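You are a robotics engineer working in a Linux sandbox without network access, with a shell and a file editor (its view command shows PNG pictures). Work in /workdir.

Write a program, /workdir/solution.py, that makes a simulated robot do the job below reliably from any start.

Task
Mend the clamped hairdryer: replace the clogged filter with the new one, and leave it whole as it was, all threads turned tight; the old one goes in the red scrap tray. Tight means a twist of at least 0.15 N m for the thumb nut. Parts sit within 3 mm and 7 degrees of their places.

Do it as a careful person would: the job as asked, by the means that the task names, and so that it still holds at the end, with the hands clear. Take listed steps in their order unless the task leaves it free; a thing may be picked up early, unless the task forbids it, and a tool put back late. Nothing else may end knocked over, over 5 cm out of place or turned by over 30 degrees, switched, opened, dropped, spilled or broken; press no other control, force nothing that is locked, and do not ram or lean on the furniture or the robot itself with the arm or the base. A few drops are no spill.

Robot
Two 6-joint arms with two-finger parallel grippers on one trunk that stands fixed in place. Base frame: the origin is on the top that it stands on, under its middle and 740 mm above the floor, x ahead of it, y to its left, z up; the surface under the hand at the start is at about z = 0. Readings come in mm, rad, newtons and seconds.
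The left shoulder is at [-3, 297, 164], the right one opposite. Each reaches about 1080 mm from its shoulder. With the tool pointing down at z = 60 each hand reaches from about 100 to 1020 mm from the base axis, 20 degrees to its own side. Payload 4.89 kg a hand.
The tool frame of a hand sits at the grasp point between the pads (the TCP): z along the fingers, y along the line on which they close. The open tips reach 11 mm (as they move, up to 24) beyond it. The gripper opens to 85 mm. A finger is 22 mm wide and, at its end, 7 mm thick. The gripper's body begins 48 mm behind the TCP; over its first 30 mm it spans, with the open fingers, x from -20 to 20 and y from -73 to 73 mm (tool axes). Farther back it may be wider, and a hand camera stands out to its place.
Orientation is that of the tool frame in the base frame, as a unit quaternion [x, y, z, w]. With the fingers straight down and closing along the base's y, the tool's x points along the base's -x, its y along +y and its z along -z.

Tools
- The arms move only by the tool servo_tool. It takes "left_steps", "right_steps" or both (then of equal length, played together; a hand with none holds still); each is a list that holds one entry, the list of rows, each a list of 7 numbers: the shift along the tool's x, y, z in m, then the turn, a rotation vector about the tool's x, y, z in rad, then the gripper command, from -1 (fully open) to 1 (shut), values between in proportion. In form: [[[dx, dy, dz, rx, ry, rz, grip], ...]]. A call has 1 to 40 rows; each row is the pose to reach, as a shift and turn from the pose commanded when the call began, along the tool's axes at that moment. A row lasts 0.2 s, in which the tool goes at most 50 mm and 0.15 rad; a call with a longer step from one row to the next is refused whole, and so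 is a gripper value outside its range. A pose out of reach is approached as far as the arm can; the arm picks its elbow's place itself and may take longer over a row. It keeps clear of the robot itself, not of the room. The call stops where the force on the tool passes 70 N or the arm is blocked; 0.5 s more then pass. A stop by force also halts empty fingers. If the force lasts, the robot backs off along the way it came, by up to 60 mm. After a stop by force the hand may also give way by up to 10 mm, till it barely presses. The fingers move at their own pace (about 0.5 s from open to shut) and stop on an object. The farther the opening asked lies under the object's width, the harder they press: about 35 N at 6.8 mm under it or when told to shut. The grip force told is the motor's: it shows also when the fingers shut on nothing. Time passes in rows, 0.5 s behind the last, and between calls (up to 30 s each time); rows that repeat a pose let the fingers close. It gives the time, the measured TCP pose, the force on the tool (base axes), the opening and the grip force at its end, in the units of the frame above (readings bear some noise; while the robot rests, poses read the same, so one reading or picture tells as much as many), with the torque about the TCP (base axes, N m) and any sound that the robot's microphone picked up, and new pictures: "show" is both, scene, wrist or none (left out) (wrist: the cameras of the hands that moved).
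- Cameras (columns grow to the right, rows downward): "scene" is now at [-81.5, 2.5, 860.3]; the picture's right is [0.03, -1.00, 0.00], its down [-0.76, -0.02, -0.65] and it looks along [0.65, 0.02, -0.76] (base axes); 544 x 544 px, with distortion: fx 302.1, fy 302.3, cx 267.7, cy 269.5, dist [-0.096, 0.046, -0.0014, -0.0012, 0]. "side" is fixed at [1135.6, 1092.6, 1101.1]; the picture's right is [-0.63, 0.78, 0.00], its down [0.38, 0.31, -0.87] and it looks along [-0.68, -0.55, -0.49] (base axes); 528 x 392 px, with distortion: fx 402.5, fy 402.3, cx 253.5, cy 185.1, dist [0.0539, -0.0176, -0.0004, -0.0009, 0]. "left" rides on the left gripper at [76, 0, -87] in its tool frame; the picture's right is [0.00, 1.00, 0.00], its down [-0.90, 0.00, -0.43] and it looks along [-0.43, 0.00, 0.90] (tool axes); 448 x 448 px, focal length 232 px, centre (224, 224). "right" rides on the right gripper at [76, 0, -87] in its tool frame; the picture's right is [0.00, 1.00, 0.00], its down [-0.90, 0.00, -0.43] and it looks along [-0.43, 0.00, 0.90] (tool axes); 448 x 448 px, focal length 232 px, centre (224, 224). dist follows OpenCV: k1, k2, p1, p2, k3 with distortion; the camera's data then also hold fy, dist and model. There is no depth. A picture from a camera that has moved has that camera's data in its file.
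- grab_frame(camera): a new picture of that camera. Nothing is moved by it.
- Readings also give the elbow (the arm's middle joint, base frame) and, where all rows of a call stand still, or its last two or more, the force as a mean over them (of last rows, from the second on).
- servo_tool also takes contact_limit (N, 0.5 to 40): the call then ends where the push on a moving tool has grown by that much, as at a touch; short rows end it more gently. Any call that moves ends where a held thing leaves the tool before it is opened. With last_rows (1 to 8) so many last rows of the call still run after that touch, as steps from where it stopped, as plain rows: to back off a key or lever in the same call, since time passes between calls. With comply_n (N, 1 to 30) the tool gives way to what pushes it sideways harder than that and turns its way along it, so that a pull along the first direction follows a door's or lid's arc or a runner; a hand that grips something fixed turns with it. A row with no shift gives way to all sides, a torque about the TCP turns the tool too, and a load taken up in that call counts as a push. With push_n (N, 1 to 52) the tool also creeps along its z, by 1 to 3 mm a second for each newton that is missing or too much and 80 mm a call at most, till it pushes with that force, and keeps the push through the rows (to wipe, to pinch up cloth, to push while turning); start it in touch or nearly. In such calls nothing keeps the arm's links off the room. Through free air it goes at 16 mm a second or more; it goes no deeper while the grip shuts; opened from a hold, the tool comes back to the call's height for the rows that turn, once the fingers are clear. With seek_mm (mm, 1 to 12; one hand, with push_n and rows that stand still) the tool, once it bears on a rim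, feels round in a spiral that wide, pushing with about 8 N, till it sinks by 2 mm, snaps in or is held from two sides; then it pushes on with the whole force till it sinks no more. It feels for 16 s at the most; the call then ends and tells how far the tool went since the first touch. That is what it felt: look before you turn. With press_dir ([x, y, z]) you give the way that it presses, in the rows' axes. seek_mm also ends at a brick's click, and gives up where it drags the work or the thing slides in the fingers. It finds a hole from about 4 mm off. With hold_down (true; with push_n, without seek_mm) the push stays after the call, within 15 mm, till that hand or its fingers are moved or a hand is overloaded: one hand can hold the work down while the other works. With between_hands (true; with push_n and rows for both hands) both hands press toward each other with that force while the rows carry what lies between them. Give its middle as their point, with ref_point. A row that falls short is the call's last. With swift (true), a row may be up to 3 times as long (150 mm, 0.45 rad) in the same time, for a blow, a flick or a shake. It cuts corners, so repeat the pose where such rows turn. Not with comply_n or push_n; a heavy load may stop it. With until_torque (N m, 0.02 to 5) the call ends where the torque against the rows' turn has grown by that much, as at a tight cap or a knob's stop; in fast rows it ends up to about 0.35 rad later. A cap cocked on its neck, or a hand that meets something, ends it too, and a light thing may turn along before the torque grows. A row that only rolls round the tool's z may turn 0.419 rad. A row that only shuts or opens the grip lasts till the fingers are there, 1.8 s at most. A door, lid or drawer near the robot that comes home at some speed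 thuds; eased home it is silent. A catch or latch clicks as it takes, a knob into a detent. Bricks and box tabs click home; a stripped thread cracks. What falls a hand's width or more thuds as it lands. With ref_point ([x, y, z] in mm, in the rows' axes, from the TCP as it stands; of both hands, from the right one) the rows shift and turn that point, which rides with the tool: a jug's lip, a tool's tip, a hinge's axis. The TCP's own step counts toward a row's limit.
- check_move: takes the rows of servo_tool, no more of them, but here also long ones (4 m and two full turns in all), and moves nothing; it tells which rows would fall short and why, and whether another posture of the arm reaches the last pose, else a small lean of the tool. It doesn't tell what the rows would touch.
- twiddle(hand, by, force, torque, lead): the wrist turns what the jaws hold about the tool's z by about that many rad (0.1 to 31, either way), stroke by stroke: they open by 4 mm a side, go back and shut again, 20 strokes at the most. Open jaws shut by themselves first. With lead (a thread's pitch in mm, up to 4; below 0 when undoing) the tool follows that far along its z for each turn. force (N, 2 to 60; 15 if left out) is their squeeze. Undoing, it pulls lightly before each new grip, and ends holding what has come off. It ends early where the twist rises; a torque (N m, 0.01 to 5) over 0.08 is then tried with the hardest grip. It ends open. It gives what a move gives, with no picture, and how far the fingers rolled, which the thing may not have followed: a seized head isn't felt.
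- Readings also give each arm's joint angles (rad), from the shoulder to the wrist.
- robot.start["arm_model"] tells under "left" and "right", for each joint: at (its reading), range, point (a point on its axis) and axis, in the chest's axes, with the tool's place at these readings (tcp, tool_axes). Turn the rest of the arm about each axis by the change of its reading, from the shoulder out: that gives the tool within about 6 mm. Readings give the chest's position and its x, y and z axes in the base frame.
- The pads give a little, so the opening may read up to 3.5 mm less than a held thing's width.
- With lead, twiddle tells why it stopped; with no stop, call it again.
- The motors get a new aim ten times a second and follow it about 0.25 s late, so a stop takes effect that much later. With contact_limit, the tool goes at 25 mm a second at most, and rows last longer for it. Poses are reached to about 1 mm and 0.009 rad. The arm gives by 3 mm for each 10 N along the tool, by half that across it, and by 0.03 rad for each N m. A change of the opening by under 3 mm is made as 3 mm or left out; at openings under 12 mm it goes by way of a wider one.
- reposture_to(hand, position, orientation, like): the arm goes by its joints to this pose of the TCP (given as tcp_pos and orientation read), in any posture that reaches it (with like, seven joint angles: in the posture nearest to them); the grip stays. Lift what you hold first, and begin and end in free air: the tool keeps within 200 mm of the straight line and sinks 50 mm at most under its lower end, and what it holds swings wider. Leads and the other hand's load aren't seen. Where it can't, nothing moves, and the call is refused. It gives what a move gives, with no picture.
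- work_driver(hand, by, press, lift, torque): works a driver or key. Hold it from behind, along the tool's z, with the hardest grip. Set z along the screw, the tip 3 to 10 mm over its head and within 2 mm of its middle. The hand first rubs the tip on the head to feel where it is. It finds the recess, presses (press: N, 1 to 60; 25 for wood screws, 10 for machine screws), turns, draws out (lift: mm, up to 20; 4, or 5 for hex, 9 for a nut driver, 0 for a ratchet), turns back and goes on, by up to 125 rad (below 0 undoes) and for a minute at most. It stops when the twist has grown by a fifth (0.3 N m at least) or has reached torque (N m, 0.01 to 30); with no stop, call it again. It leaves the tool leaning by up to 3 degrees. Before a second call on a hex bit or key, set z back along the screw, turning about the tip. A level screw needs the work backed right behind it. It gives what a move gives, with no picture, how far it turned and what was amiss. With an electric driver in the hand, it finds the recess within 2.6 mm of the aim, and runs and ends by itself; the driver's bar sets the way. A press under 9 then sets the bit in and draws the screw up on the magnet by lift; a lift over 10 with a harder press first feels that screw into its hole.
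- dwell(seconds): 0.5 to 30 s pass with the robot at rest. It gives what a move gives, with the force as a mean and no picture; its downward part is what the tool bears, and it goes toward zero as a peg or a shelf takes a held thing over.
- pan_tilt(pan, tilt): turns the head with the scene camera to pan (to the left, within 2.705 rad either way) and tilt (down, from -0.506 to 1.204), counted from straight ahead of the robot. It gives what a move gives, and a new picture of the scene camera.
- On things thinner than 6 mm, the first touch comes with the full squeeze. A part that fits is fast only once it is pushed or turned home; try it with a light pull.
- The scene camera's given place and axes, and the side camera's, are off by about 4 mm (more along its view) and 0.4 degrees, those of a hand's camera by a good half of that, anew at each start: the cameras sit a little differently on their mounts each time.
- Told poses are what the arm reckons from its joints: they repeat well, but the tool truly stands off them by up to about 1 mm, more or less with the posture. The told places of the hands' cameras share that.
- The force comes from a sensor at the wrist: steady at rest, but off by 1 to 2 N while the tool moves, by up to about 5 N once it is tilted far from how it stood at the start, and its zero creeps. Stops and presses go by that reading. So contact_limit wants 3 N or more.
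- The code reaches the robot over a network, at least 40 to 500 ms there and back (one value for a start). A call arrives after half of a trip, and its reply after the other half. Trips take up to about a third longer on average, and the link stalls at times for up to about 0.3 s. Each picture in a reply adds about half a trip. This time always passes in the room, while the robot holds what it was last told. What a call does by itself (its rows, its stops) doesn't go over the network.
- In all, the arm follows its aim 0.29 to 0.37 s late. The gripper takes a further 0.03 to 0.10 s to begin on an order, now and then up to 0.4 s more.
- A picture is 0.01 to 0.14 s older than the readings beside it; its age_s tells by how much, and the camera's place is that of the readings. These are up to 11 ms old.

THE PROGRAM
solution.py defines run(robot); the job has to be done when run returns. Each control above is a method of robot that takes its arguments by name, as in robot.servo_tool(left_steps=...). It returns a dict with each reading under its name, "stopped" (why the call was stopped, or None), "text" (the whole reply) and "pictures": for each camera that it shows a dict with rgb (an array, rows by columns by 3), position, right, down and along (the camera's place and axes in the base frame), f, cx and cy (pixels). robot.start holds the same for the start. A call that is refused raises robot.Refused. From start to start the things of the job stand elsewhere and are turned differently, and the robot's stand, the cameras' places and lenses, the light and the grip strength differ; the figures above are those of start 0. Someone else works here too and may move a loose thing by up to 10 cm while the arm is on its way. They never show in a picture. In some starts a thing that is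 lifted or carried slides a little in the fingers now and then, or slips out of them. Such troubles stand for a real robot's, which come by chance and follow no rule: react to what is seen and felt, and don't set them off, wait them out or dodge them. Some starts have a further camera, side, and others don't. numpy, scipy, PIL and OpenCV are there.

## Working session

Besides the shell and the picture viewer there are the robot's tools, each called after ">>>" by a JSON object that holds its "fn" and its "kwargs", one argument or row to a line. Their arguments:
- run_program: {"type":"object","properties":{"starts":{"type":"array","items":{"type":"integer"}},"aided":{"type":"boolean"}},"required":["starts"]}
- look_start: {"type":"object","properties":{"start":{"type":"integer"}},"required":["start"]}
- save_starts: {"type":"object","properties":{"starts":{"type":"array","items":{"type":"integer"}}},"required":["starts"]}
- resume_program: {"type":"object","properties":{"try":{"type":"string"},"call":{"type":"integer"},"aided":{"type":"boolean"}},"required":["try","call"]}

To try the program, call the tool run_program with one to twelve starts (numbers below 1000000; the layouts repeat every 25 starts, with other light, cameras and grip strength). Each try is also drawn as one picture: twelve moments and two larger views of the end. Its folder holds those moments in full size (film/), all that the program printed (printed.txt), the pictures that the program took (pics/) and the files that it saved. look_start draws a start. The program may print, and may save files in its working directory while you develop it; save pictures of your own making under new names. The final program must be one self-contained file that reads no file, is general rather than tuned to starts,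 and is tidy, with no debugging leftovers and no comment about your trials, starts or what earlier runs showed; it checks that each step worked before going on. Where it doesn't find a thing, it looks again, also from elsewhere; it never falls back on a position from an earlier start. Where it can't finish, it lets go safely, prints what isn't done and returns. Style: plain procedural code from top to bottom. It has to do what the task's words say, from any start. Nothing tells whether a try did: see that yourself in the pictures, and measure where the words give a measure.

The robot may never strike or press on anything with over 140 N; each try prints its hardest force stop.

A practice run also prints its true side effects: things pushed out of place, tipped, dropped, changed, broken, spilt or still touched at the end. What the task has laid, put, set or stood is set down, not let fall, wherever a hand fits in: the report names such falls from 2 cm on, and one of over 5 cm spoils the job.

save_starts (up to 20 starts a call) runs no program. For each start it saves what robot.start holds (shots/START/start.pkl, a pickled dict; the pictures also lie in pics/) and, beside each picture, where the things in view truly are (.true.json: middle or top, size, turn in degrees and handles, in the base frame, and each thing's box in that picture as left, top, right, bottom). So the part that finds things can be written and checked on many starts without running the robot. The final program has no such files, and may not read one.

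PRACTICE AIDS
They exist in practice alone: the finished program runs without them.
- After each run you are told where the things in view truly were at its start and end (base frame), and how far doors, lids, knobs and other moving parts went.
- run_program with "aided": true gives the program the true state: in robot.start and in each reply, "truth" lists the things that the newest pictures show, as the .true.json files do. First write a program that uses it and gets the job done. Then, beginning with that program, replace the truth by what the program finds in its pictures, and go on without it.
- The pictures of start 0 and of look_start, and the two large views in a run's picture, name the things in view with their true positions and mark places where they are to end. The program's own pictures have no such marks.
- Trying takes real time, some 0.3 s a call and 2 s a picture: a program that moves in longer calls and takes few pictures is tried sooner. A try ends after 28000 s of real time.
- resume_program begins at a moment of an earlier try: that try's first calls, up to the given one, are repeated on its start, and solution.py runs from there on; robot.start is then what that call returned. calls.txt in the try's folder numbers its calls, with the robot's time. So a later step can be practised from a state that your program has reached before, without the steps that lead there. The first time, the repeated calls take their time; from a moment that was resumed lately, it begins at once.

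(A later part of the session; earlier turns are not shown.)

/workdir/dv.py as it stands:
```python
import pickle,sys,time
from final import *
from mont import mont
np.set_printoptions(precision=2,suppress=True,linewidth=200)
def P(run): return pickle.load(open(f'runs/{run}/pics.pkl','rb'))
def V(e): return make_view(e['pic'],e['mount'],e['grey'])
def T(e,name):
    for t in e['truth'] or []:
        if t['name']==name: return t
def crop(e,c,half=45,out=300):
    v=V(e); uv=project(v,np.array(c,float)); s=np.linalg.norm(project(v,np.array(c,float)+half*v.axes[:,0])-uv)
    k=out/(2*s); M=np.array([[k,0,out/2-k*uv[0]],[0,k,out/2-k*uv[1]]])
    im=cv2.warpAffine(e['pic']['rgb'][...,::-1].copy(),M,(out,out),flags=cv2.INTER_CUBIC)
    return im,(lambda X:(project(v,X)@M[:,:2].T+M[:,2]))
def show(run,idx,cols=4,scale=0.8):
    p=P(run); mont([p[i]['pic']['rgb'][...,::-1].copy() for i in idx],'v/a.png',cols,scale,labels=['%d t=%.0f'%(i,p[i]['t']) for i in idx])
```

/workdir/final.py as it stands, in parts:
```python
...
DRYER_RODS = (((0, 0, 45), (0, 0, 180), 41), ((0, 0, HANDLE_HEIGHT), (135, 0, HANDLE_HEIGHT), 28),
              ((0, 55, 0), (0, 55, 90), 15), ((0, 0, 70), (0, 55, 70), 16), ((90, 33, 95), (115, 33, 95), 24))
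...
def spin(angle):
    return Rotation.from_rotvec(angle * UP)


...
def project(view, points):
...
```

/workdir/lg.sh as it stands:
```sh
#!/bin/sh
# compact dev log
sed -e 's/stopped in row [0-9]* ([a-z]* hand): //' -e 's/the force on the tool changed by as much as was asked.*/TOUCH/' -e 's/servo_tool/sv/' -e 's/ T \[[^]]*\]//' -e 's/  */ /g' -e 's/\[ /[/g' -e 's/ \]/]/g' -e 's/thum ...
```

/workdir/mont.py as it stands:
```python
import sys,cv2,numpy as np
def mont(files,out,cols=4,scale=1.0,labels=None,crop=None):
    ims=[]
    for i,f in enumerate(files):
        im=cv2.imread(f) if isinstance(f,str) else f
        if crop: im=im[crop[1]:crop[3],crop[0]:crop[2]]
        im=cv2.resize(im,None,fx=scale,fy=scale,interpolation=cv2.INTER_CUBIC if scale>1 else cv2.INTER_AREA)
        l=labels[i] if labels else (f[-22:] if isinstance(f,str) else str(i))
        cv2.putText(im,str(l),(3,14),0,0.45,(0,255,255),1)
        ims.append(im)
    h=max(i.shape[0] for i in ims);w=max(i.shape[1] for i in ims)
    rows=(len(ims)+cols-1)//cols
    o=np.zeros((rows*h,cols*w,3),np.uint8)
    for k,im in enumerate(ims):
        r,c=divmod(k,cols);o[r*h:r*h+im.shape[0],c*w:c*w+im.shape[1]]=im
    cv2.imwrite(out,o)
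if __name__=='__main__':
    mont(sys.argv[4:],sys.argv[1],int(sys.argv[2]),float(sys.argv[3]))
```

```bash
cd /workdir; ./lg.sh 020_start2 150 | grep -v 'reject\|tray \|stud ' | sed -n '/STAGE drop old/,$p' | head -24; echo ======; ./lg.sh 020_start10 150 | grep -v 'reject\|tray \|stud \|grasps\|recheck 6\|recheck 3\|set down' | sed -n '/STAGE/,$p' | head -90
```

```text
 397.1 STAGE drop old off at [6.6 9.7 225.2]
 397.1 held old pic 44 slide [0. 0. -4.] w 43.1 0.1 [547.7 25.2 204.] tilt 0.7 sc 0.16 ERR [-3.3 -77.8 168.] ttilt 90
 397.1 PRINT The old: it slipped out of the fingers.
 406.3 find old pic 47 [550.4 13.8 173.] tilt 9.8 sc 0.45 ERR [-0.6 -89.2 137.] ttilt 90
 410.5 grasps left 1 yaw 0.00 lean 0.00 open 66 z 189.5 cost 0.0
 417.0 recheck 6 old pic 49 [5.8 -0.9 0.] [556.2 13. 173.] tilt 0.0 sc 0.22 ERR [5.2 -90. 137.] ttilt 90
 417.0 PRINT The old: it is no longer where it was seen.
 438.8 find old pic 55 [551.2 104.2 37.4] tilt 85.9 sc 0.62 ERR [0.2 1.2 1.4] ttilt 90
 441.9 grasps left 0 []
 441.9 grasps right 0 []
 441.9 PRINT The old: the hand has no room to take it where it lies.
 467.1 find old pic 61 [549.5 102. 39.] tilt 89.8 sc 0.63 ERR [-1.5 -1. 3.] ttilt 90
 470.6 grasps left 0 []
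 470.6 grasps right 0 []
 470.6 PRINT The old: the hand has no room to take it where it lies.
 477.6 find old pic 64 [551.7 102.5 31.6] tilt 89.9 sc 0.59 ERR [0.7 -0.5 -4.4] ttilt 90
 480.5 grasps left 0 []
 480.5 grasps right 0 []
 480.5 PRINT The old: the hand has no room to take it where it lies.
 505.8 find old pic 70 [550.9 102.8 34.2] tilt 89.8 sc 0.68 ERR [-0.1 -0.2 -1.8] ttilt 90
 508.6 grasps left 0 []
 508.6 grasps right 0 []
 508.6 PRINT The old: the hand has no room to take it where it lies.
 535.5 find old pic 76 [549.1 102.5 38.5] tilt 88.7 sc 0.60 ERR [-1.9 -0.5 2.5] ttilt 90
======
 307.8 STAGE drop nut off at [25.3 45.3 227.1]
 307.8 PRINT The nut: it slipped out of the fingers.
 326.7 find nut pic 31 [518.8 -109.2 17.3] tilt 4.6 sc 0.94 ERR [-0.2 0.8 0.3] ttilt 0
 347.9 find cover pic 33 [548.8 -151.8 167.2] tilt 1.9 sc 0.51 ERR [0.8 -0.8 0.2] ttilt 0
 357.1 recheck 2.4 cover pic 34 [-0.3 0.1 0.] [548.5 -151.1 167.] tilt 0.0 sc 0.64 ERR [0.5 -0.1 0.] ttilt 0
 382.4 sv left [437.4 8.5 30.1] F [-0.3, -0.5, 1.0] w 59.7 44.0 TOUCH
 391.6 find cover pic 37 [436.8 9.1 13.7] tilt 0.5 sc 0.71 ERR [-0.2 0.1 -1.3] ttilt 0
 396.4 find screen pic 39 [548.1 -151.2 172.9] tilt 1.4 sc 0.80 ERR [0.1 -0.2 0.9] ttilt 0
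 400.6 recheck 2.4 screen pic 40 [0.3 0. 0.] [548.4 -151.1 172.] tilt 0.0 sc 0.76 ERR [0.4 -0.1 0.] ttilt 0
 417.3 STAGE drop screen off at [47.4 4.2 223.3]
 417.3 PRINT The screen: it slipped out of the fingers.
 431.1 find screen pic 44 [530.2 -22.5 14.7] tilt 1.4 sc 0.91 ERR [0.2 0.5 -0.3] ttilt 0
 435.6 find old pic 46 [547.6 -151.6 161.3] tilt 4.3 sc 0.69 ERR [-0.4 0.4 1.3] ttilt 0
 444.8 recheck 2.4 old pic 48 [0.9 -0.2 0.] [548.4 -152. 159.5] tilt 0.0 sc 0.72 ERR [0.4 0. -0.5] ttilt 0
 462.9 held old pic 50 slide [-0. 0.2 -12.] w 42.1 0.0 [547.6 -152.2 196.2] tilt 0.6 sc 0.17 ERR [-0.4 -0.2 36.2] ttilt 0
 462.9 PRINT The old: it slipped out of the fingers.
 468.0 find old pic 52 [547.7 -151.8 160.5] tilt 2.3 sc 0.67 ERR [-0.3 0.2 0.5] ttilt 0
 477.0 recheck 2.4 old pic 54 [0.4 -0.2 0.] [548.2 -152.1 159.5] tilt 0.0 sc 0.68 ERR [0.2 -0.1 -0.5] ttilt 0
 495.3 sv left [548. -151.4 200.9] F [-1.2, 1.2, -0.2] w 41.6 3.3 the held thing left the tool; the commanded pose is now the 
 508.0 sv left [495. 182.9 38.5] F [-0.8, 0.1, 0.3] w 41.6 3.1 TOUCH
 516.8 find old pic 57 [495. 181.3 13.3] tilt 4.4 sc 0.82 ERR [0. 0.3 1.3] ttilt 0
 525.4 find new pic 60 [543.7 -364.1 11.9] tilt 1.7 sc 0.85 ERR [-1.3 -0.1 -0.1] ttilt 0
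 536.6 recheck 2.4 new pic 62 [1.1 0.4 0.] [544.6 -363.8 12.5] tilt 0.0 sc 0.86 ERR [-0.4 0.2 0.5] ttilt 0
 564.0 held new pic 64 slide [-0. 0.2 -0.] w 42.9 3.3 [548.2 -152.2 207.9] tilt 0.7 sc 0.80 ERR [0.2 -0.2 0.9] ttilt 0
 572.5 sv right [547.7 -151.8 204.3] F [1.1, 0.1, 0.3] w 42.9 4.0 TOUCH
 577.8 sv right [547.5 -151.6 196.1] F [1.4, 0.0, 0.5] w 43.2 5.3 seek it sank and bears again, or is held from two sides; the com
 579.3 sv right [547.4 -151.5 193.5] F [0.6, 0.3, 0.9] w 43.2 3.9 TOUCH
 593.7 sv right [547.2 -151.6 174.9] F [1.0, -0.3, 0.7] w 43.2 5.0 seek it sank and bears again, or is held from two sides; the com
 600.5 find new pic 66 [547.4 -151.8 160.2] tilt 1.5 sc 0.81 ERR [0.4 0.2 0.2] ttilt 0
 608.7 find screen pic 68 [528.7 -23.4 15.3] tilt 0.3 sc 0.90 ERR [-0.3 0.6 0.3] ttilt 0
 621.3 recheck 2.4 screen pic 70 [0.1 0. 0.] [528.7 -23.4 16.6] tilt 0.3 sc 0.91 ERR [-0.3 0.6 1.6] ttilt 0
 636.9 sv left [523.5 -23.4 38.2] F [-2.1, 0.2, -0.4] w 66.7 0.0 TOUCH
 636.9 PRINT The screen: the fingers met something on the way.
 645.3 find screen pic 72 [528.8 -23.5 14.9] tilt 1.6 sc 0.90 ERR [-0.2 0.5 -0.1] ttilt 0
 656.0 recheck 2.4 screen pic 74 [-0. -0.4 0.] [528.8 -24. 16.1] tilt 0.2 sc 0.91 ERR [-0.2 -0. 1.1] ttilt 0
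 700.0 sv left [611.5 384.5 23.5] F [-2.0, 0.4, 0.7] w 51.6 44.4 TOUCH
 710.9 find screen pic 77 [615.3 385.2 6.] tilt 2.6 sc 0.88 ERR [-0.7 1.2 1.] ttilt 0
 726.0 recheck 2.4 screen pic 79 [1. -0.4 0.] [616.3 384.5 5.] tilt 0.0 sc 0.92 ERR [0.3 0.5 0.] ttilt 0
 752.5 STAGE drop screen on at [70.8 25. 223.7]
 752.5 PRINT The screen: it slipped out of the fingers.
 871.1 find screen pic 104 [373.1 -81.1 5.3] tilt 1.6 sc 0.90 ERR [-0.9 -0.1 0.3] ttilt 0
 886.4 recheck 2.4 screen pic 106 [1.5 0.6 0.] [374.7 -80.8 5.] tilt 0.0 sc 0.94 ERR [0.7 0.2 0.] ttilt 0
 906.0 held screen pic 108 slide [0. 0. 5.5] w 50.0 42.4 [548.3 -151.3 211.] tilt 0.2 sc 0.89 ERR [0.3 -0.3 1.] ttilt 0
 916.2 sv left [547.6 -151.1 187.7] F [-1.1, -0.8, 1.6] w 50.0 42.5 TOUCH
 924.9 sv left [547.4 -151.4 185.2] F [-1.5, -1.1, 3.8] w 50.0 42.4 seek it sank and bears again, or is held from two sides; the comm
 931.8 find screen pic 110 [546.9 -151.2 173.] tilt 2.2 sc 0.79 ERR [-0.1 -0.2 1.] ttilt 0
 937.9 find cover pic 112 [437.2 9. 14.7] tilt 1.8 sc 0.71 ERR [0.2 0. -0.3] ttilt 0
 948.4 recheck 2.4 cover pic 114 [0.4 0. 0.] [437.2 8.6 15.] tilt 0.0 sc 0.79 ERR [0.2 -0.4 0.] ttilt 0
 973.7 STAGE drop cover on at [24.7 46.5 231.8]
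 973.7 PRINT The cover: it slipped out of the fingers.
 999.0 find cover pic 118 [486.6 -62.2 17.3] tilt 177.8 sc 0.81 ERR [-1.4 -0.2 -3.7] ttilt 168
1010.6 recheck 2.4 cover pic 120 [0.9 -0.6 0.] [486.9 -61.3 15.] tilt 180.0 sc 0.39 ERR [-1.1 0.7 -6.] ttilt 168
1041.8 sv left [449.4 16. 41.4] F [-0.4, 1.1, 2.0] w 58.3 42.9 TOUCH
1070.1 find cover pic 124 [456.1 15.4 29.] tilt 90.4 sc 0.73 ERR [1.1 -0.6 -1.] ttilt 90
1089.7 recheck 2.4 cover pic 126 [-0.4 -0.2 0.] [455.8 15.6 29.6] tilt 90.0 sc 0.82 ERR [0.8 -0.4 -0.4] ttilt 90
1138.4 sv left [446.9 13.9 24.8] F [-1.1, 1.2, 2.6] w 59.1 43.8 TOUCH
1151.4 find cover pic 129 [438.2 8.7 15.5] tilt 5.1 sc 0.72 ERR [1.2 -0.3 0.5] ttilt 0
1162.0 PRINT The cover: it is no longer where it was seen.
1169.5 find cover pic 133 [383.8 84.7 16.2] tilt 3.0 sc 0.71 ERR [0.8 0.7 1.2] ttilt 0
1181.4 recheck 2.4 cover pic 135 [1. -0.4 0.] [383.8 83.8 15.] tilt 0.0 sc 0.79 ERR [0.8 -0.2 0.] ttilt 0
1202.2 held cover pic 137 slide [0. 0. 0.5] w 59.1 44.0 [548.2 -151.2 216.8] tilt 0.4 sc 0.70 ERR [0.2 -0.2 0.8] ttilt 0
1212.6 sv left [549.1 -152.5 196.8] F [-1.6, 0.0, -0.1] w 59.1 43.6 TOUCH
1216.8 sv left [548.3 -152.3 182.8] F [-1.5, 0.1, 0.8] w 59.1 44.1 seek it sank and bears again, or is held from two sides; the comm
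1226.3 find cover pic 139 [548.4 -152. 167.4] tilt 2.4 sc 0.53 ERR [0.4 -0. 0.4] ttilt 0
1232.4 find nut pic 142 [518.2 -112.3 18.8] tilt 0.9 sc 0.91 ERR [0.2 0.7 1.8] ttilt 0
1239.0 PRINT The nut: the hand has no room to take it where it lies.
1250.2 find nut pic 146 [518.2 -113.7 15.5] tilt 2.6 sc 0.92 ERR [0.2 -0.7 -1.5] ttilt 0
1256.9 PRINT The nut: the hand has no room to take it where it lies.
1268.5 find nut pic 150 [518.3 -113.8 15.5] tilt 3.0 sc 0.93 ERR [0.3 -0.8 -1.5] ttilt 0
1275.0 PRINT The nut: the hand has no room to take it where it lies.
1287.9 find nut pic 154 [518.4 -113.3 16.] tilt 4.0 sc 0.92 ERR [0.4 -0.3 -1.] ttilt 0
1294.5 PRINT The nut: the hand has no room to take it where it lies.
1307.3 find nut pic 158 [518.2 -113. 16.6] tilt 2.0 sc 0.92 ERR [0.2 0. -0.4] ttilt 0
1313.9 PRINT The nut: the hand has no room to take it where it lies.
1324.7 find nut pic 162 [518.4 -113. 16.4] tilt 4.6 sc 0.92 ERR [0.4 0. -0.6] ttilt 0
1331.2 PRINT The nut: the hand has no room to take it where it lies.
1343.8 find nut pic 166 [518.2 -112.9 16.4] tilt 2.6 sc 0.92 ERR [0.2 0.1 -0.6] ttilt 0
1350.3 PRINT The nut: the hand has no room to take it where it lies.
1363.3 find nut pic 170 [518.3 -113.6 15.7] tilt 3.6 sc 0.92 ERR [0.3 -0.6 -1.3] ttilt 0
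1369.8 PRINT The nut: the hand has no room to take it where it lies.
1381.0 find nut pic 174 [518. -112.9 17.] tilt 1.4 sc 0.93 ERR [0. 0.1 -0.] ttilt 0
1387.8 PRINT The nut: the hand has no room to take it where it lies.
1387.8 PRINT Stopped: the nut would not go where it belongs.
1391.8 PRINT Not done: screw the nut tight; see that the old is still in the scrap tray.
```

View /workdir/runs/020_start2/film.png

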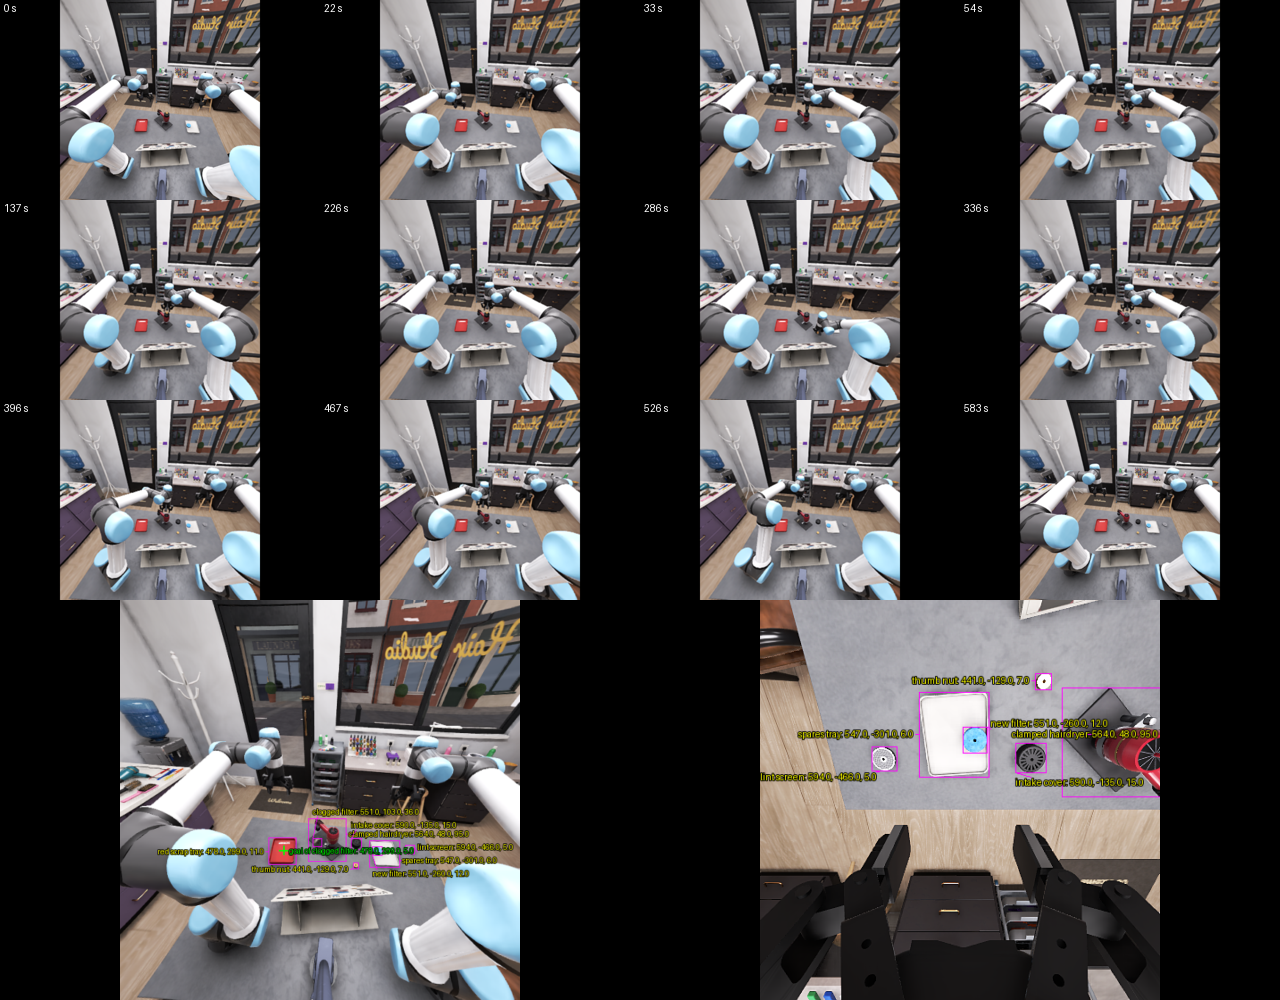

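```bash
cd /workdir && F='reject\|tray \|stud \|recheck 6\|recheck 3\|set down'; ./lg.sh 020_start3 170 | grep -v "$F" | sed -n '/STAGE/,$p' | uniq -s 7 | head -110
```

```text
 305.8 STAGE drop cover off at [-46.7 -21.5 231.4]
 305.8 PRINT The cover: it slipped out of the fingers.
 344.8 find cover pic 34 [460.8 -45. 24.6] tilt 173.2 sc 0.75 ERR [0.8 -1. -1.4] ttilt 177
 357.3 find screen pic 36 [424.8 46.7 172.7] tilt 0.4 sc 0.78 ERR [0.8 -0.3 0.7] ttilt 0
 357.3 grasps right 1 yaw 0.00 lean 0.00 open 66 z 189.5 cost 0.0
 360.5 recheck 2.4 screen pic 37 [0.2 -0.1 0.] [425.1 46.6 172.] tilt 0.0 sc 0.73 ERR [1.1 -0.4 0.] ttilt 0
 360.5 grasps right 1 yaw 0.00 lean 0.00 open 66 z 189.5 cost 0.0
 375.8 STAGE drop screen off at [-29.1 -13.3 223.3]
 375.8 PRINT The screen: it slipped out of the fingers.
 419.6 find screen pic 45 [302. -59.9 30.] tilt 83.9 sc 0.47 ERR [-115. -56.9 -5.] ttilt 63
 427.6 find old pic 47 [424.9 47.7 157.9] tilt 1.6 sc 0.64 ERR [0.9 0.7 -2.1] ttilt 0
 429.9 grasps left 1 yaw 0.00 lean 0.00 open 66 z 176.0 cost 0.0
 434.9 recheck 2.4 old pic 49 [-0.5 0.4 0.] [423.5 48.1 159.5] tilt 0.0 sc 0.67 ERR [-0.5 1.1 -0.5] ttilt 0
 434.9 grasps left 1 yaw 0.00 lean 0.00 open 66 z 176.0 cost 0.0
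 445.9 sv left [423. 47.2 176.2] F [-0.2, -1.4, 0.7] w 42.8 2.6 the held thing left the tool; the commanded pose is now the
 461.2 sv left [476.6 350.3 28.4] F [-0.1, 0.5, 0.6] w 42.8 2.8 TOUCH
 468.7 find old pic 52 [477.9 350.2 10.5] tilt 2.1 sc 0.86 ERR [-0.1 0.2 -1.5] ttilt 0
 475.4 find new pic 55 [467. -147.5 12.2] tilt 2.1 sc 0.87 ERR [-0. 0.5 0.2] ttilt 0
 475.4 grasps right 616 yaw 0.00 lean 0.00 open 66 z 29.0 cost -1.4
 484.6 recheck 2.4 new pic 57 [0.9 -0.3 0.] [467.5 -148.3 12.5] tilt 0.0 sc 0.90 ERR [0.5 -0.3 0.5] ttilt 0
 484.6 grasps right 616 yaw 0.00 lean 0.00 open 66 z 29.0 cost -1.4
 496.4 sv right [467.5 -148.6 29.5] F [-0.5, 0.1, 2.2] w 44.1 2.3 the held thing left the tool; the commanded pose is now th
 509.5 STAGE drop new on at [-14. -5.4 225.6]
 509.5 held new pic 59 slide [-0. -0.3 -4.] w 43.7 0.0 [427.7 32.4 204.4] tilt 0.6 sc 0.14 ERR [-152.3 17.4 178.4] ttilt 90
 509.5 PRINT The new: it slipped out of the fingers.
 530.5 find new pic 63 [580.6 14.3 25.7] tilt 89.9 sc 0.69 ERR [0.6 -0.7 -0.3] ttilt 90
 530.5 grasps right 65 yaw -1.37 lean -0.50 open 66 z 38.0 cost 2.9
 544.7 recheck 2.4 new pic 65 [-0.1 -0.2 0.] [580.3 14.2 26.] tilt 90.0 sc 0.83 ERR [0.3 -0.8 0.] ttilt 90
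 544.7 grasps right 65 yaw -1.37 lean -0.50 open 66 z 38.0 cost 2.9
 578.3 sv right [549. -335.4 20.9] F [-1.3, -1.6, 0.4] w 43.7 1.7 TOUCH
 589.7 find new pic 68 [536.1 -335.3 6.3] tilt 0.8 sc 0.92 ERR [0.1 -0.3 -1.7] ttilt 180
 589.7 grasps right 735 yaw 0.00 lean 0.00 open 66 z 24.0 cost -1.4
 600.6 recheck 2.4 new pic 70 [0.7 -0.2 0.] [536.8 -335.7 7.5] tilt 0.0 sc 0.88 ERR [0.8 -0.7 -0.5] ttilt 180
 600.6 grasps right 735 yaw 0.00 lean 0.00 open 66 z 24.0 cost -1.4
 623.3 held new pic 72 slide [-0. 0.3 0.5] w 42.8 2.2 [425.5 47. 209.2] tilt 0.5 sc 0.81 ERR [0.5 -0. 0.2] ttilt 180
 634.0 sv right [425.6 46.6 176.] F [-0.2, -0.1, -0.1] w 42.8 2.1 TOUCH
 639.7 find new pic 74 [425.4 46.6 158.2] tilt 1.9 sc 0.75 ERR [1.4 -0.4 -1.8] ttilt 180
 666.1 find screen pic 80 [417.9 -3.7 32.9] tilt 40.8 sc 0.50 ERR [0.9 -0.7 -2.1] ttilt 63
 666.1 grasps right 0 []
 673.0 grasps left 0 []
 673.0 PRINT The screen: the hand has no room to take it where it lies.
 685.7 find screen pic 84 [382.4 60.3 17.3] tilt 86.9 sc 0.46 ERR [-34.6 63.3 -17.7] ttilt 63
 685.7 grasps left 0 []
 688.4 grasps right 0 []
 688.4 PRINT The screen: the hand has no room to take it where it lies.
 745.2 find screen pic 96 [381.4 67.8 30.1] tilt 76.2 sc 0.43 ERR [-35.6 70.8 -4.9] ttilt 63
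 745.2 grasps left 0 []
 748.4 grasps right 0 []
 748.4 PRINT The screen: the hand has no room to take it where it lies.
 770.3 find screen pic 103 [367.2 0.6 23.8] tilt 82.9 sc 0.44 ERR [-49.8 3.6 -11.2] ttilt 63
 770.3 grasps right 11 yaw 1.44 lean -0.25 open 66 z 38.3 cost 5.1
 785.5 PRINT The screen: it is no longer where it was seen.
 835.3 find screen pic 115 [366.8 1. 22.7] tilt 77.7 sc 0.43 ERR [-50.2 4. -12.3] ttilt 63
 835.3 grasps right 11 yaw 1.44 lean -0.25 open 66 z 37.2 cost 6.0
 846.2 PRINT The screen: it is no longer where it was seen.
 914.2 find screen pic 131 [417.2 -2.3 32.8] tilt 63.1 sc 0.63 ERR [0.2 0.7 -2.2] ttilt 63
 914.2 grasps right 10 yaw 1.68 lean -0.25 open 60 z 53.0 cost 12.4
 925.8 recheck 2.4 screen pic 133 [0.2 0.2 0.] [417.7 -2.5 34.6] tilt 61.7 sc 0.77 ERR [0.7 0.5 -0.4] ttilt 63
 925.8 grasps right 11 yaw 1.65 lean -0.25 open 60 z 54.9 cost 11.3
 930.1 sv right [418.7 -9.4 59.8] F [0.2, 0.1, -0.1] w 60.1 0.1 TOUCH
 930.1 PRINT The screen: the fingers met something on the way.
 991.1 BLOCKED [493.5 259.3 238.] 0.00 0.00 at [492.9 246.2 237.2] -0.00 -0.00 [0.826, 0.756, 0.0, 0.801, 1.557, 1.576, 0.827] time: 991.1 left_tcp_pos: [425.4, 316.5, 39
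 991.1 PRINT The screen: the right hand did not reach its aim.
1004.5 find screen pic 146 [416.5 -2.8 35.5] tilt 61.3 sc 0.66 ERR [-0.5 0.2 0.5] ttilt 62
1004.5 grasps right 12 yaw 1.67 lean -0.25 open 60 z 55.8 cost 9.6
1016.8 recheck 2.4 screen pic 148 [0.4 -0.2 0.] [417.5 -3.3 35.9] tilt 61.6 sc 0.56 ERR [0.5 -0.3 0.9] ttilt 62
1016.8 grasps right 12 yaw 1.67 lean -0.25 open 66 z 53.3 cost 9.5
1046.1 sv right [503.8 -396.3 23.1] F [1.2, 0.9, 1.0] w 51.7 29.6 TOUCH
1054.9 find screen pic 151 [506.8 -396. 4.7] tilt 2.0 sc 0.85 ERR [-1.2 0. -0.3] ttilt 0
1054.9 grasps right 755 yaw 0.00 lean 0.00 open 66 z 22.5 cost -1.4
1066.0 recheck 2.4 screen pic 153 [1.6 -0.2 0.] [508.3 -396.4 5.] tilt 0.0 sc 0.89 ERR [0.3 -0.4 0.] ttilt 0
1066.0 grasps right 755 yaw 0.00 lean 0.00 open 66 z 22.5 cost -1.4
1085.1 held screen pic 155 slide [0. 0. 0.] w 51.7 28.6 [424.8 46.8 205.1] tilt 0.2 sc 0.89 ERR [0.8 -0.2 0.1] ttilt 0
1093.8 sv right [424.9 46.6 189.3] F [0.3, 1.0, 0.2] w 51.7 28.9 TOUCH
1099.4 find screen pic 157 [424.9 46.7 172.] tilt 1.4 sc 0.77 ERR [0.9 -0.3 -0.] ttilt 0
1116.3 find cover pic 160 [472.9 -49.5 21.8] tilt 177.8 sc 0.76 ERR [1.9 0.5 -4.2] ttilt 176
1116.3 grasps right 364 yaw 2.36 lean -0.50 open 73 z 28.2 cost 19.0
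1135.0 recheck 2.4 cover pic 162 [0. 0. 0.] [470.4 -49.9 24.6] tilt 174.9 sc 0.79 ERR [-0.6 0.1 -1.4] ttilt 176
1135.0 grasps right 371 yaw 0.79 lean -0.50 open 73 z 37.8 cost 17.6
1176.2 sv right [549.6 -336.1 38.6] F [-0.8, -0.8, 0.3] w 59.2 23.9 TOUCH
1200.9 find cover pic 166 [539.1 -333.7 29.7] tilt 89.5 sc 0.78 ERR [0.1 -0.7 -0.3] ttilt 90
1200.9 grasps right 38 yaw 0.02 lean 1.00 open 73 z 35.2 cost 6.3
1216.9 recheck 2.4 cover pic 168 [0.6 0.3 0.] [540. -333.5 29.6] tilt 90.0 sc 0.40 ERR [1. -0.5 -0.4] ttilt 90
1216.9 grasps right 36 yaw 0.02 lean 1.00 open 73 z 35.2 cost 6.3
1239.8 sv right [533.9 -335.7 33.6] F [0.8, 0.8, 0.1] w 58.4 20.4 TOUCH
1262.6 find cover pic 172 [533.6 -336.2 14.2] tilt 178.6 sc 0.86
1262.6 grasps right 745 yaw 0.00 lean -0.50 open 73 z 28.2 cost 18.0
1280.1 recheck 2.4 cover pic 174 [-0.1 -0.3 0.] [533.4 -336.7 15.] tilt 180.0 sc 0.88
1280.1 grasps right 745 yaw 0.00 lean -0.50 open 73 z 28.2 cost 18.0
1303.3 sv right [549.9 -336. 38.9] F [-0.4, -1.1, 0.0] w 58.8 23.8 TOUCH
1326.8 find cover pic 178 [540.6 -337.9 29.7] tilt 89.7 sc 0.78 ERR [0.6 -0.9 -0.3] ttilt 90
1326.8 grasps right 35 yaw 0.01 lean 1.00 open 73 z 35.2 cost 6.3
1342.9 recheck 2.4 cover pic 180 [0.9 0.4 0.] [541.8 -337.6 29.6] tilt 90.0 sc 0.39 ERR [1.8 -0.6 -0.4] ttilt 90
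1342.9 grasps right 35 yaw 0.00 lean 1.00 open 73 z 35.2 cost 6.3
1365.8 sv right [534. -335.9 34.1] F [0.7, 0.7, 0.1] w 59.2 23.3 TOUCH
1388.6 find cover pic 184 [538.1 -332.2 14.5] tilt 177.5 sc 0.86
1388.6 grasps right 750 yaw 0.00 lean -0.50 open 73 z 28.2 cost 18.0
1405.8 recheck 2.4 cover pic 186 [0. 0. 0.] [538.1 -332.6 15.] tilt 180.0 sc 0.88
1405.8 grasps right 746 yaw 0.00 lean -0.50 open 73 z 28.2 cost 18.0
1429.2 sv right [549.6 -336.1 39.2] F [-0.4, -0.7, 0.0] w 58.4 19.9 TOUCH
1454.0 find cover pic 190 [539.8 -335.3 29.6] tilt 89.1 sc 0.76 ERR [0.8 -0.3 -0.4] ttilt 90
1454.0 grasps right 35 yaw 0.01 lean 1.00 open 73 z 35.2 cost 6.3
1470.1 recheck 2.4 cover pic 192 [0.5 0.1 0.] [540.5 -335.4 29.6] tilt 90.0 sc 0.39 ERR [1.5 -0.4 -0.4] ttilt 90
1470.1 grasps right 35 yaw 0.01 lean 1.00 open 73 z 35.2 cost 6.3
1493.1 sv right [533.3 -335.9 33.5] F [1.4, 0.8, 0.7] w 58.4 20.3 TOUCH
1515.9 find cover pic 196 [536.2 -335.4 14.3] tilt 178.0 sc 0.87 ERR [0.2 -0.4 -0.7] ttilt 180
1515.9 grasps right 745 yaw 0.00 lean -0.50 open 73 z 28.2 cost 18.0
1533.1 recheck 2.4 cover pic 198 [-0.6 -0.1 0.] [536.2 -335.6 15.] tilt 180.0 sc 0.86 ERR [0.2 -0.6 0.] ttilt 180
1533.1 grasps right 745 yaw 0.00 lean -0.50 open 73 z 28.2 cost 18.0
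1556.7 sv right [549.8 -336. 38.6] F [-0.7, -0.8, 0.7] w 58.8 23.6 TOUCH
```

```bash
cd /workdir && F='reject\|tray \|stud \|recheck 6\|recheck 3\|set down'; ./lg.sh 020_start8 210 | grep -v "$F" | sed -n '/STAGE drop cover/,$p' | uniq -s 7 | head -12;  ./lg.sh 020_start8 210 | sed -n '/STAGE drop cover/,$p' | head -14; echo =====; ./lg.sh 020_start1 170 | grep -v "$F" | sed -n '/STAGE drop screen/,$p' | uniq -s 7 | head -40
```

```text
 730.8 STAGE drop cover on at [-18.7 -3.2 231.4]
 730.8 PRINT The cover: it slipped out of the fingers.
 881.2 BLOCKED [426.9 -83.9 101.2] 0.00 0.00 at [429.6 -81. 115.8] 0.01 -0.06 [0.485, 0.134, 0.0, 2.073, 2.262, 1.6, 0.48] time: 881.2 left_tcp_pos: [504.2, 288.2, 389.6] left_orientation: [-0.004, 1.0, 0.004, 
 881.2 PRINT The cover: the right hand did not reach its aim.
1040.4 BLOCKED [431.2 -87.7 101.2] 0.00 0.00 at [437.3 -85.1 119.4] 0.01 -0.06 [0.466, 0.134, 0.0, 2.063, 2.251, 1.59, 0.461] time: 1040.4 left_tcp_pos: [504.1, 288.2, 389.7] left_orientation: [-0.004, 1.0, 0.0
1040.4 PRINT The cover: the right hand did not reach its aim.
1211.5 BLOCKED [433.4 -85.5 101.2] 0.00 0.00 at [439.6 -83.7 120.5] -0.00 -0.06 [0.468, 0.14, 0.0, 2.054, 2.248, 1.592, 0.471] time: 1211.5 left_tcp_pos: [504.1, 288.3, 389.6] left_orientation: [-0.004, 1.0, 0.
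1211.5 PRINT The cover: the right hand did not reach its aim.
1366.8 BLOCKED [446.7 -42.6 101.2] -0.52 0.00 at [450.1 -45.1 117.] -0.53 -0.05 [0.644, 0.354, 0.0, 1.78, 2.189, 1.555, 0.117] time: 1366.8 left_tcp_pos: [450.1, -45.1, 117.0] left_orientation: [0.26, 0.965, -0
1366.8 PRINT The cover: the left hand did not reach its aim.
1570.4 BLOCKED [433.7 -70.2 101.2] 0.00 0.00 at [438.6 -73. 119.9] 0.00 -0.05 [0.703, 0.382, 0.0, 1.731, 2.171, 1.583, 0.707] time: 1570.4 left_tcp_pos: [438.6, -73.0, 119.9] left_orientation: [-0.001, 1.0, -0.
1570.4 PRINT The cover: the left hand did not reach its aim.
 730.8 STAGE drop cover on at [-18.7 -3.2 231.4]
 730.8 PRINT The cover: it slipped out of the fingers.
 752.8 reject cover pic 81 [478.8 -105.1 167.] tilt 0.0 sc 0.28 ERR [-7.2 -7.1 -10.] ttilt 50
 752.8 reject cover pic 81 [473.4 -101.7 183.] tilt 0.0 sc 0.26 ERR [-12.6 -3.7 6.] ttilt 50
 752.8 reject cover pic 81 [477.8 -105.1 167.] tilt 0.0 sc 0.26 ERR [-8.2 -7.1 -10.] ttilt 50
 752.8 reject cover pic 81 [475.7 -108.7 176.9] tilt 21.8 sc 0.34 ERR [-10.3 -10.7 -0.1] ttilt 50
 752.8 reject cover pic 81 [471.9 -107.2 176.9] tilt 21.8 sc 0.33 ERR [-14.1 -9.2 -0.1] ttilt 50
 752.8 reject cover pic 81 [481.5 -102.9 176.9] tilt 21.8 sc 0.28 ERR [-4.5 -4.9 -0.1] ttilt 50
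 799.7 reject cover pic 87 [613.1 39.3 33.6] tilt 90.0 sc 0.17 ERR [127.1 137.3 -143.4] ttilt 50
 799.7 reject cover pic 87 [651.8 26.2 19.] tilt 180.0 sc 0.16 ERR [165.8 124.2 -158.] ttilt 50
 799.7 reject cover pic 87 [639.5 53. 33.6] tilt 90.0 sc 0.15 ERR [153.5 151. -143.4] ttilt 50
 804.7 reject cover pic 89 [564.9 -54.7 33.6] tilt 90.0 sc 0.24 ERR [78.9 43.3 -143.4] ttilt 50
 804.7 reject cover pic 89 [573.9 -75.5 33.6] tilt 90.0 sc 0.23 ERR [87.9 22.5 -143.4] ttilt 50
 804.7 reject cover pic 89 [568.9 -76.5 33.6] tilt 90.0 sc 0.20 ERR [82.9 21.5 -143.4] ttilt 50
=====
 567.6 STAGE drop screen on at [39.1 35.3 223.5]
 567.6 PRINT The screen: it slipped out of the fingers.
 579.0 find screen pic 70 [557.2 -122.7 14.7] tilt 1.2 sc 0.93 ERR [1.2 1.3 -0.3] ttilt 180
 579.0 grasps left 10 yaw 2.09 lean 1.00 open 60 z 27.7 cost 20.2
 591.5 recheck 2.4 screen pic 72 [1. -2.2 0.] [557.3 -124.8 15.] tilt 0.0 sc 0.85 ERR [1.3 -0.8 0.] ttilt 180
 591.5 grasps left 7 yaw 2.09 lean 1.00 open 60 z 27.7 cost 20.2
 596.2 sv left [547.1 -106.5 30.6] F [-3.0, 1.2, 1.0] w 60.5 0.0 TOUCH
 596.2 PRINT The screen: the fingers met something on the way.
 607.5 find screen pic 74 [557.2 -123.3 12.6] tilt 0.6 sc 0.93 ERR [1.2 0.7 -2.4] ttilt 180
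 607.5 grasps left 10 yaw 2.09 lean 1.00 open 60 z 27.7 cost 20.2
 619.9 recheck 2.4 screen pic 76 [0.7 -1.8 0.] [557.1 -124.9 15.] tilt 0.0 sc 0.84 ERR [1.1 -0.9 0.] ttilt 180
 619.9 grasps left 7 yaw 2.09 lean 1.00 open 60 z 27.7 cost 20.2
 625.0 sv left [552.2 -103.8 30.3] F [-1.4, -0.6, 2.9] w 60.5 0.1 TOUCH
 625.0 PRINT The screen: the fingers met something on the way.
 636.1 find screen pic 78 [557.4 -123.2 12.8] tilt 0.1 sc 0.93 ERR [1.4 0.8 -2.2] ttilt 180
 636.1 grasps left 10 yaw 2.09 lean 1.00 open 60 z 27.7 cost 20.2
 648.5 recheck 2.4 screen pic 80 [0.6 -2.3 0.] [557.2 -124.8 15.] tilt 0.0 sc 0.83 ERR [1.2 -0.8 0.] ttilt 180
 648.5 grasps left 7 yaw 2.09 lean 1.00 open 60 z 27.7 cost 20.2
 653.0 sv left [551.6 -103.4 30.4] F [-1.0, -0.6, 2.5] w 60.5 0.0 TOUCH
 653.0 PRINT The screen: the fingers met something on the way.
 664.1 find screen pic 82 [558.3 -123.4 10.1] tilt 3.1 sc 0.93 ERR [2.3 0.6 -4.9] ttilt 180
 664.1 grasps left 10 yaw 2.09 lean 1.00 open 60 z 27.7 cost 20.2
 676.6 recheck 2.4 screen pic 84 [0. -0.1 0.] [556.6 -122.4 19.] tilt 2.3 sc 0.84 ERR [0.6 1.6 4.] ttilt 180
 676.6 grasps left 6 yaw 2.09 lean 1.00 open 60 z 31.7 cost 8.7
 693.8 sv left [541. -106.8 33.5] F [-2.2, 0.4, 0.7] w 60.5 0.1 TOUCH
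 693.8 PRINT The screen: the fingers met something on the way.
 705.6 find screen pic 86 [557.3 -123.2 14.] tilt 0.5 sc 0.93 ERR [1.3 0.8 -1.] ttilt 180
 705.6 grasps left 10 yaw 2.09 lean 1.00 open 60 z 27.7 cost 20.2
 717.8 recheck 2.4 screen pic 88 [0.5 -1.7 0.] [557. -124.9 15.] tilt 0.0 sc 0.84 ERR [1. -0.9 0.] ttilt 180
 717.8 grasps left 7 yaw 2.09 lean 1.00 open 60 z 27.7 cost 20.2
 722.1 sv left [550.8 -103. 30.2] F [-2.2, -0.6, 2.2] w 60.5 0.0 TOUCH
 722.1 PRINT The screen: the fingers met something on the way.
 733.3 find screen pic 90 [557.2 -123.2 12.1] tilt 0.9 sc 0.91 ERR [1.2 0.8 -2.9] ttilt 180
 733.3 grasps left 10 yaw 2.09 lean 1.00 open 60 z 27.7 cost 20.2
 745.5 recheck 2.4 screen pic 92 [0.4 -0.1 0.] [556.6 -122.7 18.7] tilt 2.2 sc 0.85 ERR [0.6 1.3 3.7] ttilt 180
 745.5 grasps left 6 yaw 2.09 lean 1.00 open 60 z 31.4 cost 8.8
 790.2 sv left [460.4 312.7 29.3] F [0.6, 1.8, 0.6] w 48.6 15.8 TOUCH
 800.9 find screen pic 95 [436.9 313.7 3.2] tilt 2.3 sc 0.92
 800.9 grasps left 689 yaw 0.00 lean 0.00 open 66 z 22.5 cost -1.4
 804.9 grasps left 688 yaw 0.00 lean 0.00 open 66 z 22.5 cost -1.4
```

```bash
cd /workdir && python - <<'E'
from dv import *
ims=[]
for run,idx,c in (('020_start10',(141,142,145),(530,-125,40)),('020_start2',(53,54,55),(555,80,50)),('020_start8',(79,80,81),(495,-90,170)),('020_start3',(129,130,131),(420,10,50))):
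    p=P(run)
    for i in idx: ims.append(crop(p[i],c,110,400)[0])
mont(ims,'v/a.png',3,1.0)
E
```

```text
(no output)
```

View /workdir/v/a.png

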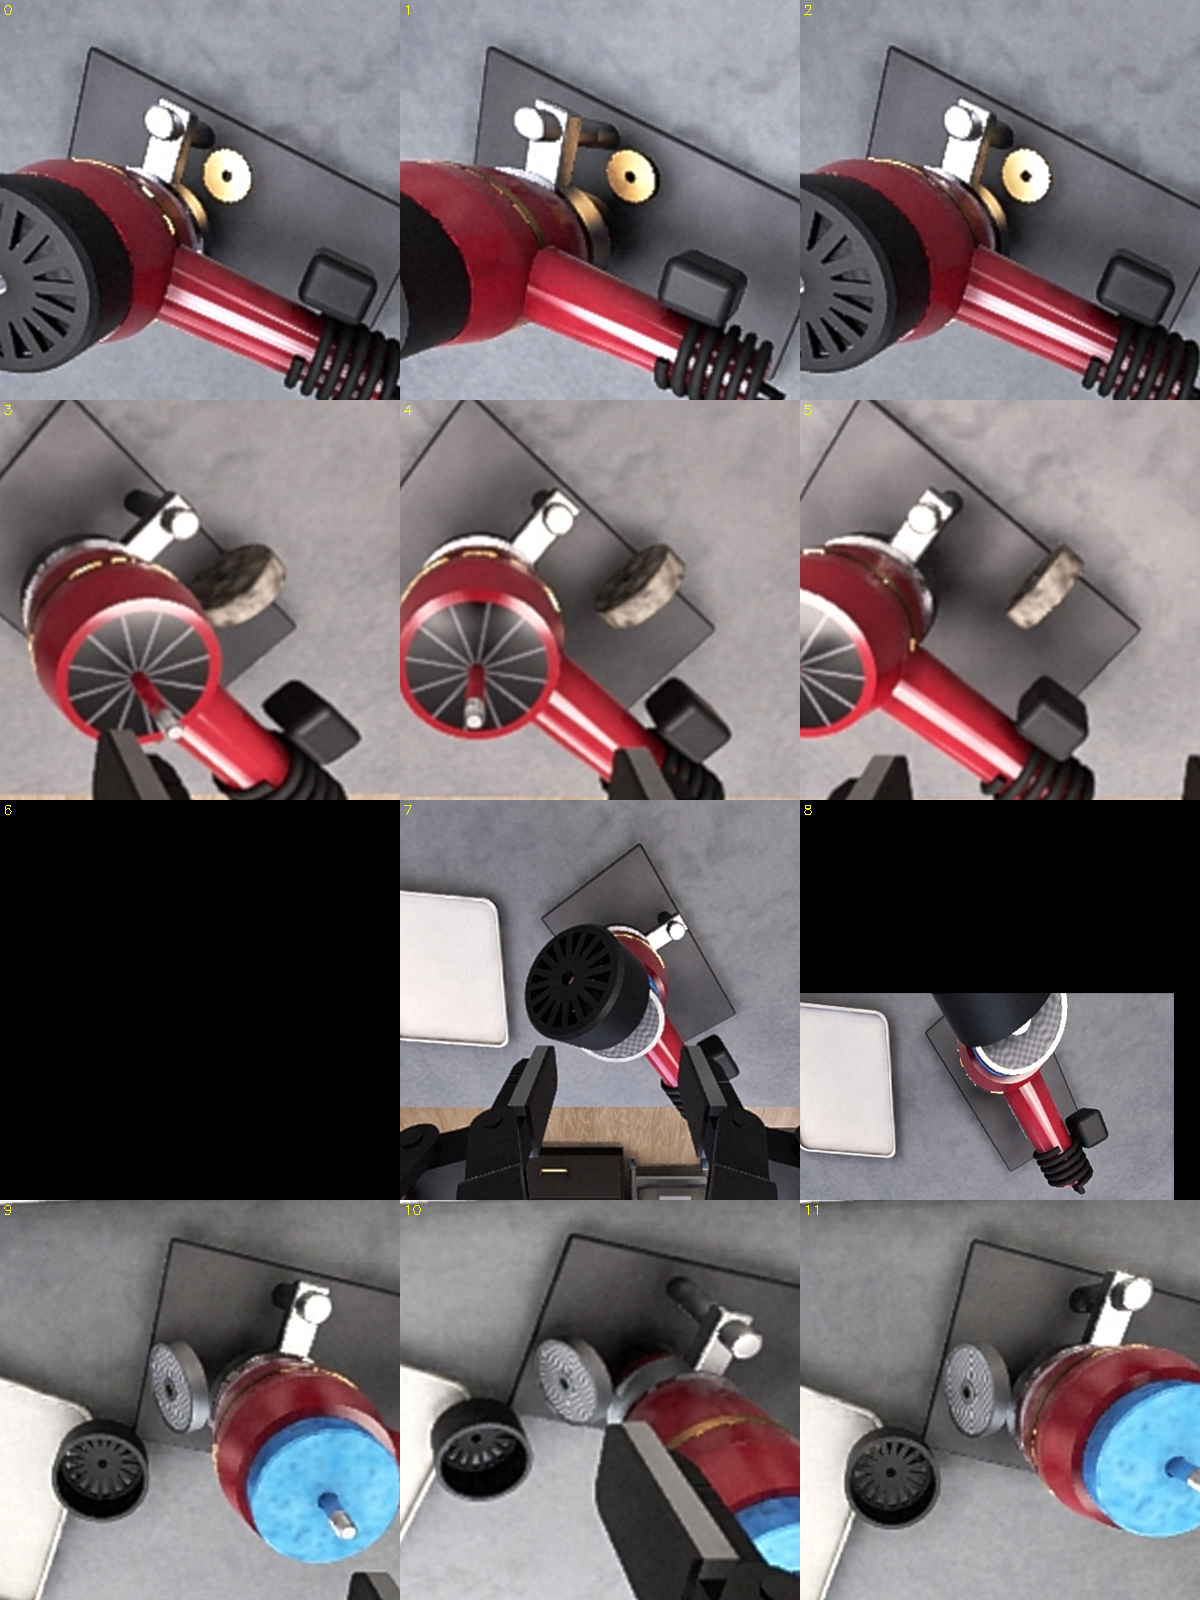

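```bash
cd /workdir && cat > t14.py <<'E'
from dv import *
import re
def frame(run):
    l=[x for x in open(f'runs/{run}/dev.txt') if ' cal ' in x][-1]
    a=re.findall(r'\[([^\]]*)\]',l); ax=np.array(a[2].split(),float); h=float(re.search(r'handle (-?\d+)',l).group(1)); return ax,np.radians(h)
def rods_mask(v,ax,h,rods,f,shape):
    m=np.zeros(shape,np.uint8)
    for s,e,r in rods:
        one=np.zeros(shape,np.uint8)
        for q in np.linspace(s,e,25):
            c=spin(h).apply(q)+[*ax,0]; d=c-v.eye; D=np.linalg.norm(d); d/=D
            if D<r+5 or d@v.axes[:,2]<0.2: continue
            a=np.cross(d,[0.3,0.5,0.1]); a/=np.linalg.norm(a); b=np.cross(d,a); t=np.linspace(0,6.283,40)[:,None]
            pts=c-d*r*r/D+r*np.sqrt(1-r*r/D/D)*(a*np.cos(t)+b*np.sin(t))
            cv2.fillPoly(one,[np.clip(f(pts),-3000,3000).astype(np.int32)],255)
        m|=one
    return m
RODS=eval(sys.argv[1]) if len(sys.argv)>1 else DRYER_RODS
ims=[]
for run,i in (('020_start1',72),('020_start1',93),('020_start10',70),('020_start10',74),('020_start3',133),('020_start3',162),('020_start2',55),('020_start10',103),('020_start10',120)):
    e=P(run)[i]; ax,h=frame(run); v=V(e)
    im=cv2.resize(e['pic']['rgb'][...,::-1].copy(),(896,896),interpolation=cv2.INTER_CUBIC); f=lambda X:project(v,X)*2+0.5
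    m=rods_mask(v,ax,h,RODS,f,(896,896))
    cv2.drawContours(im,cv2.findContours(m,cv2.RETR_LIST,cv2.CHAIN_APPROX_NONE)[0],-1,(0,255,0),1)
    ims.append(im)
mont(ims,'v/a.png',3,0.6)
E
python t14.py
```

```text
(no output)
```

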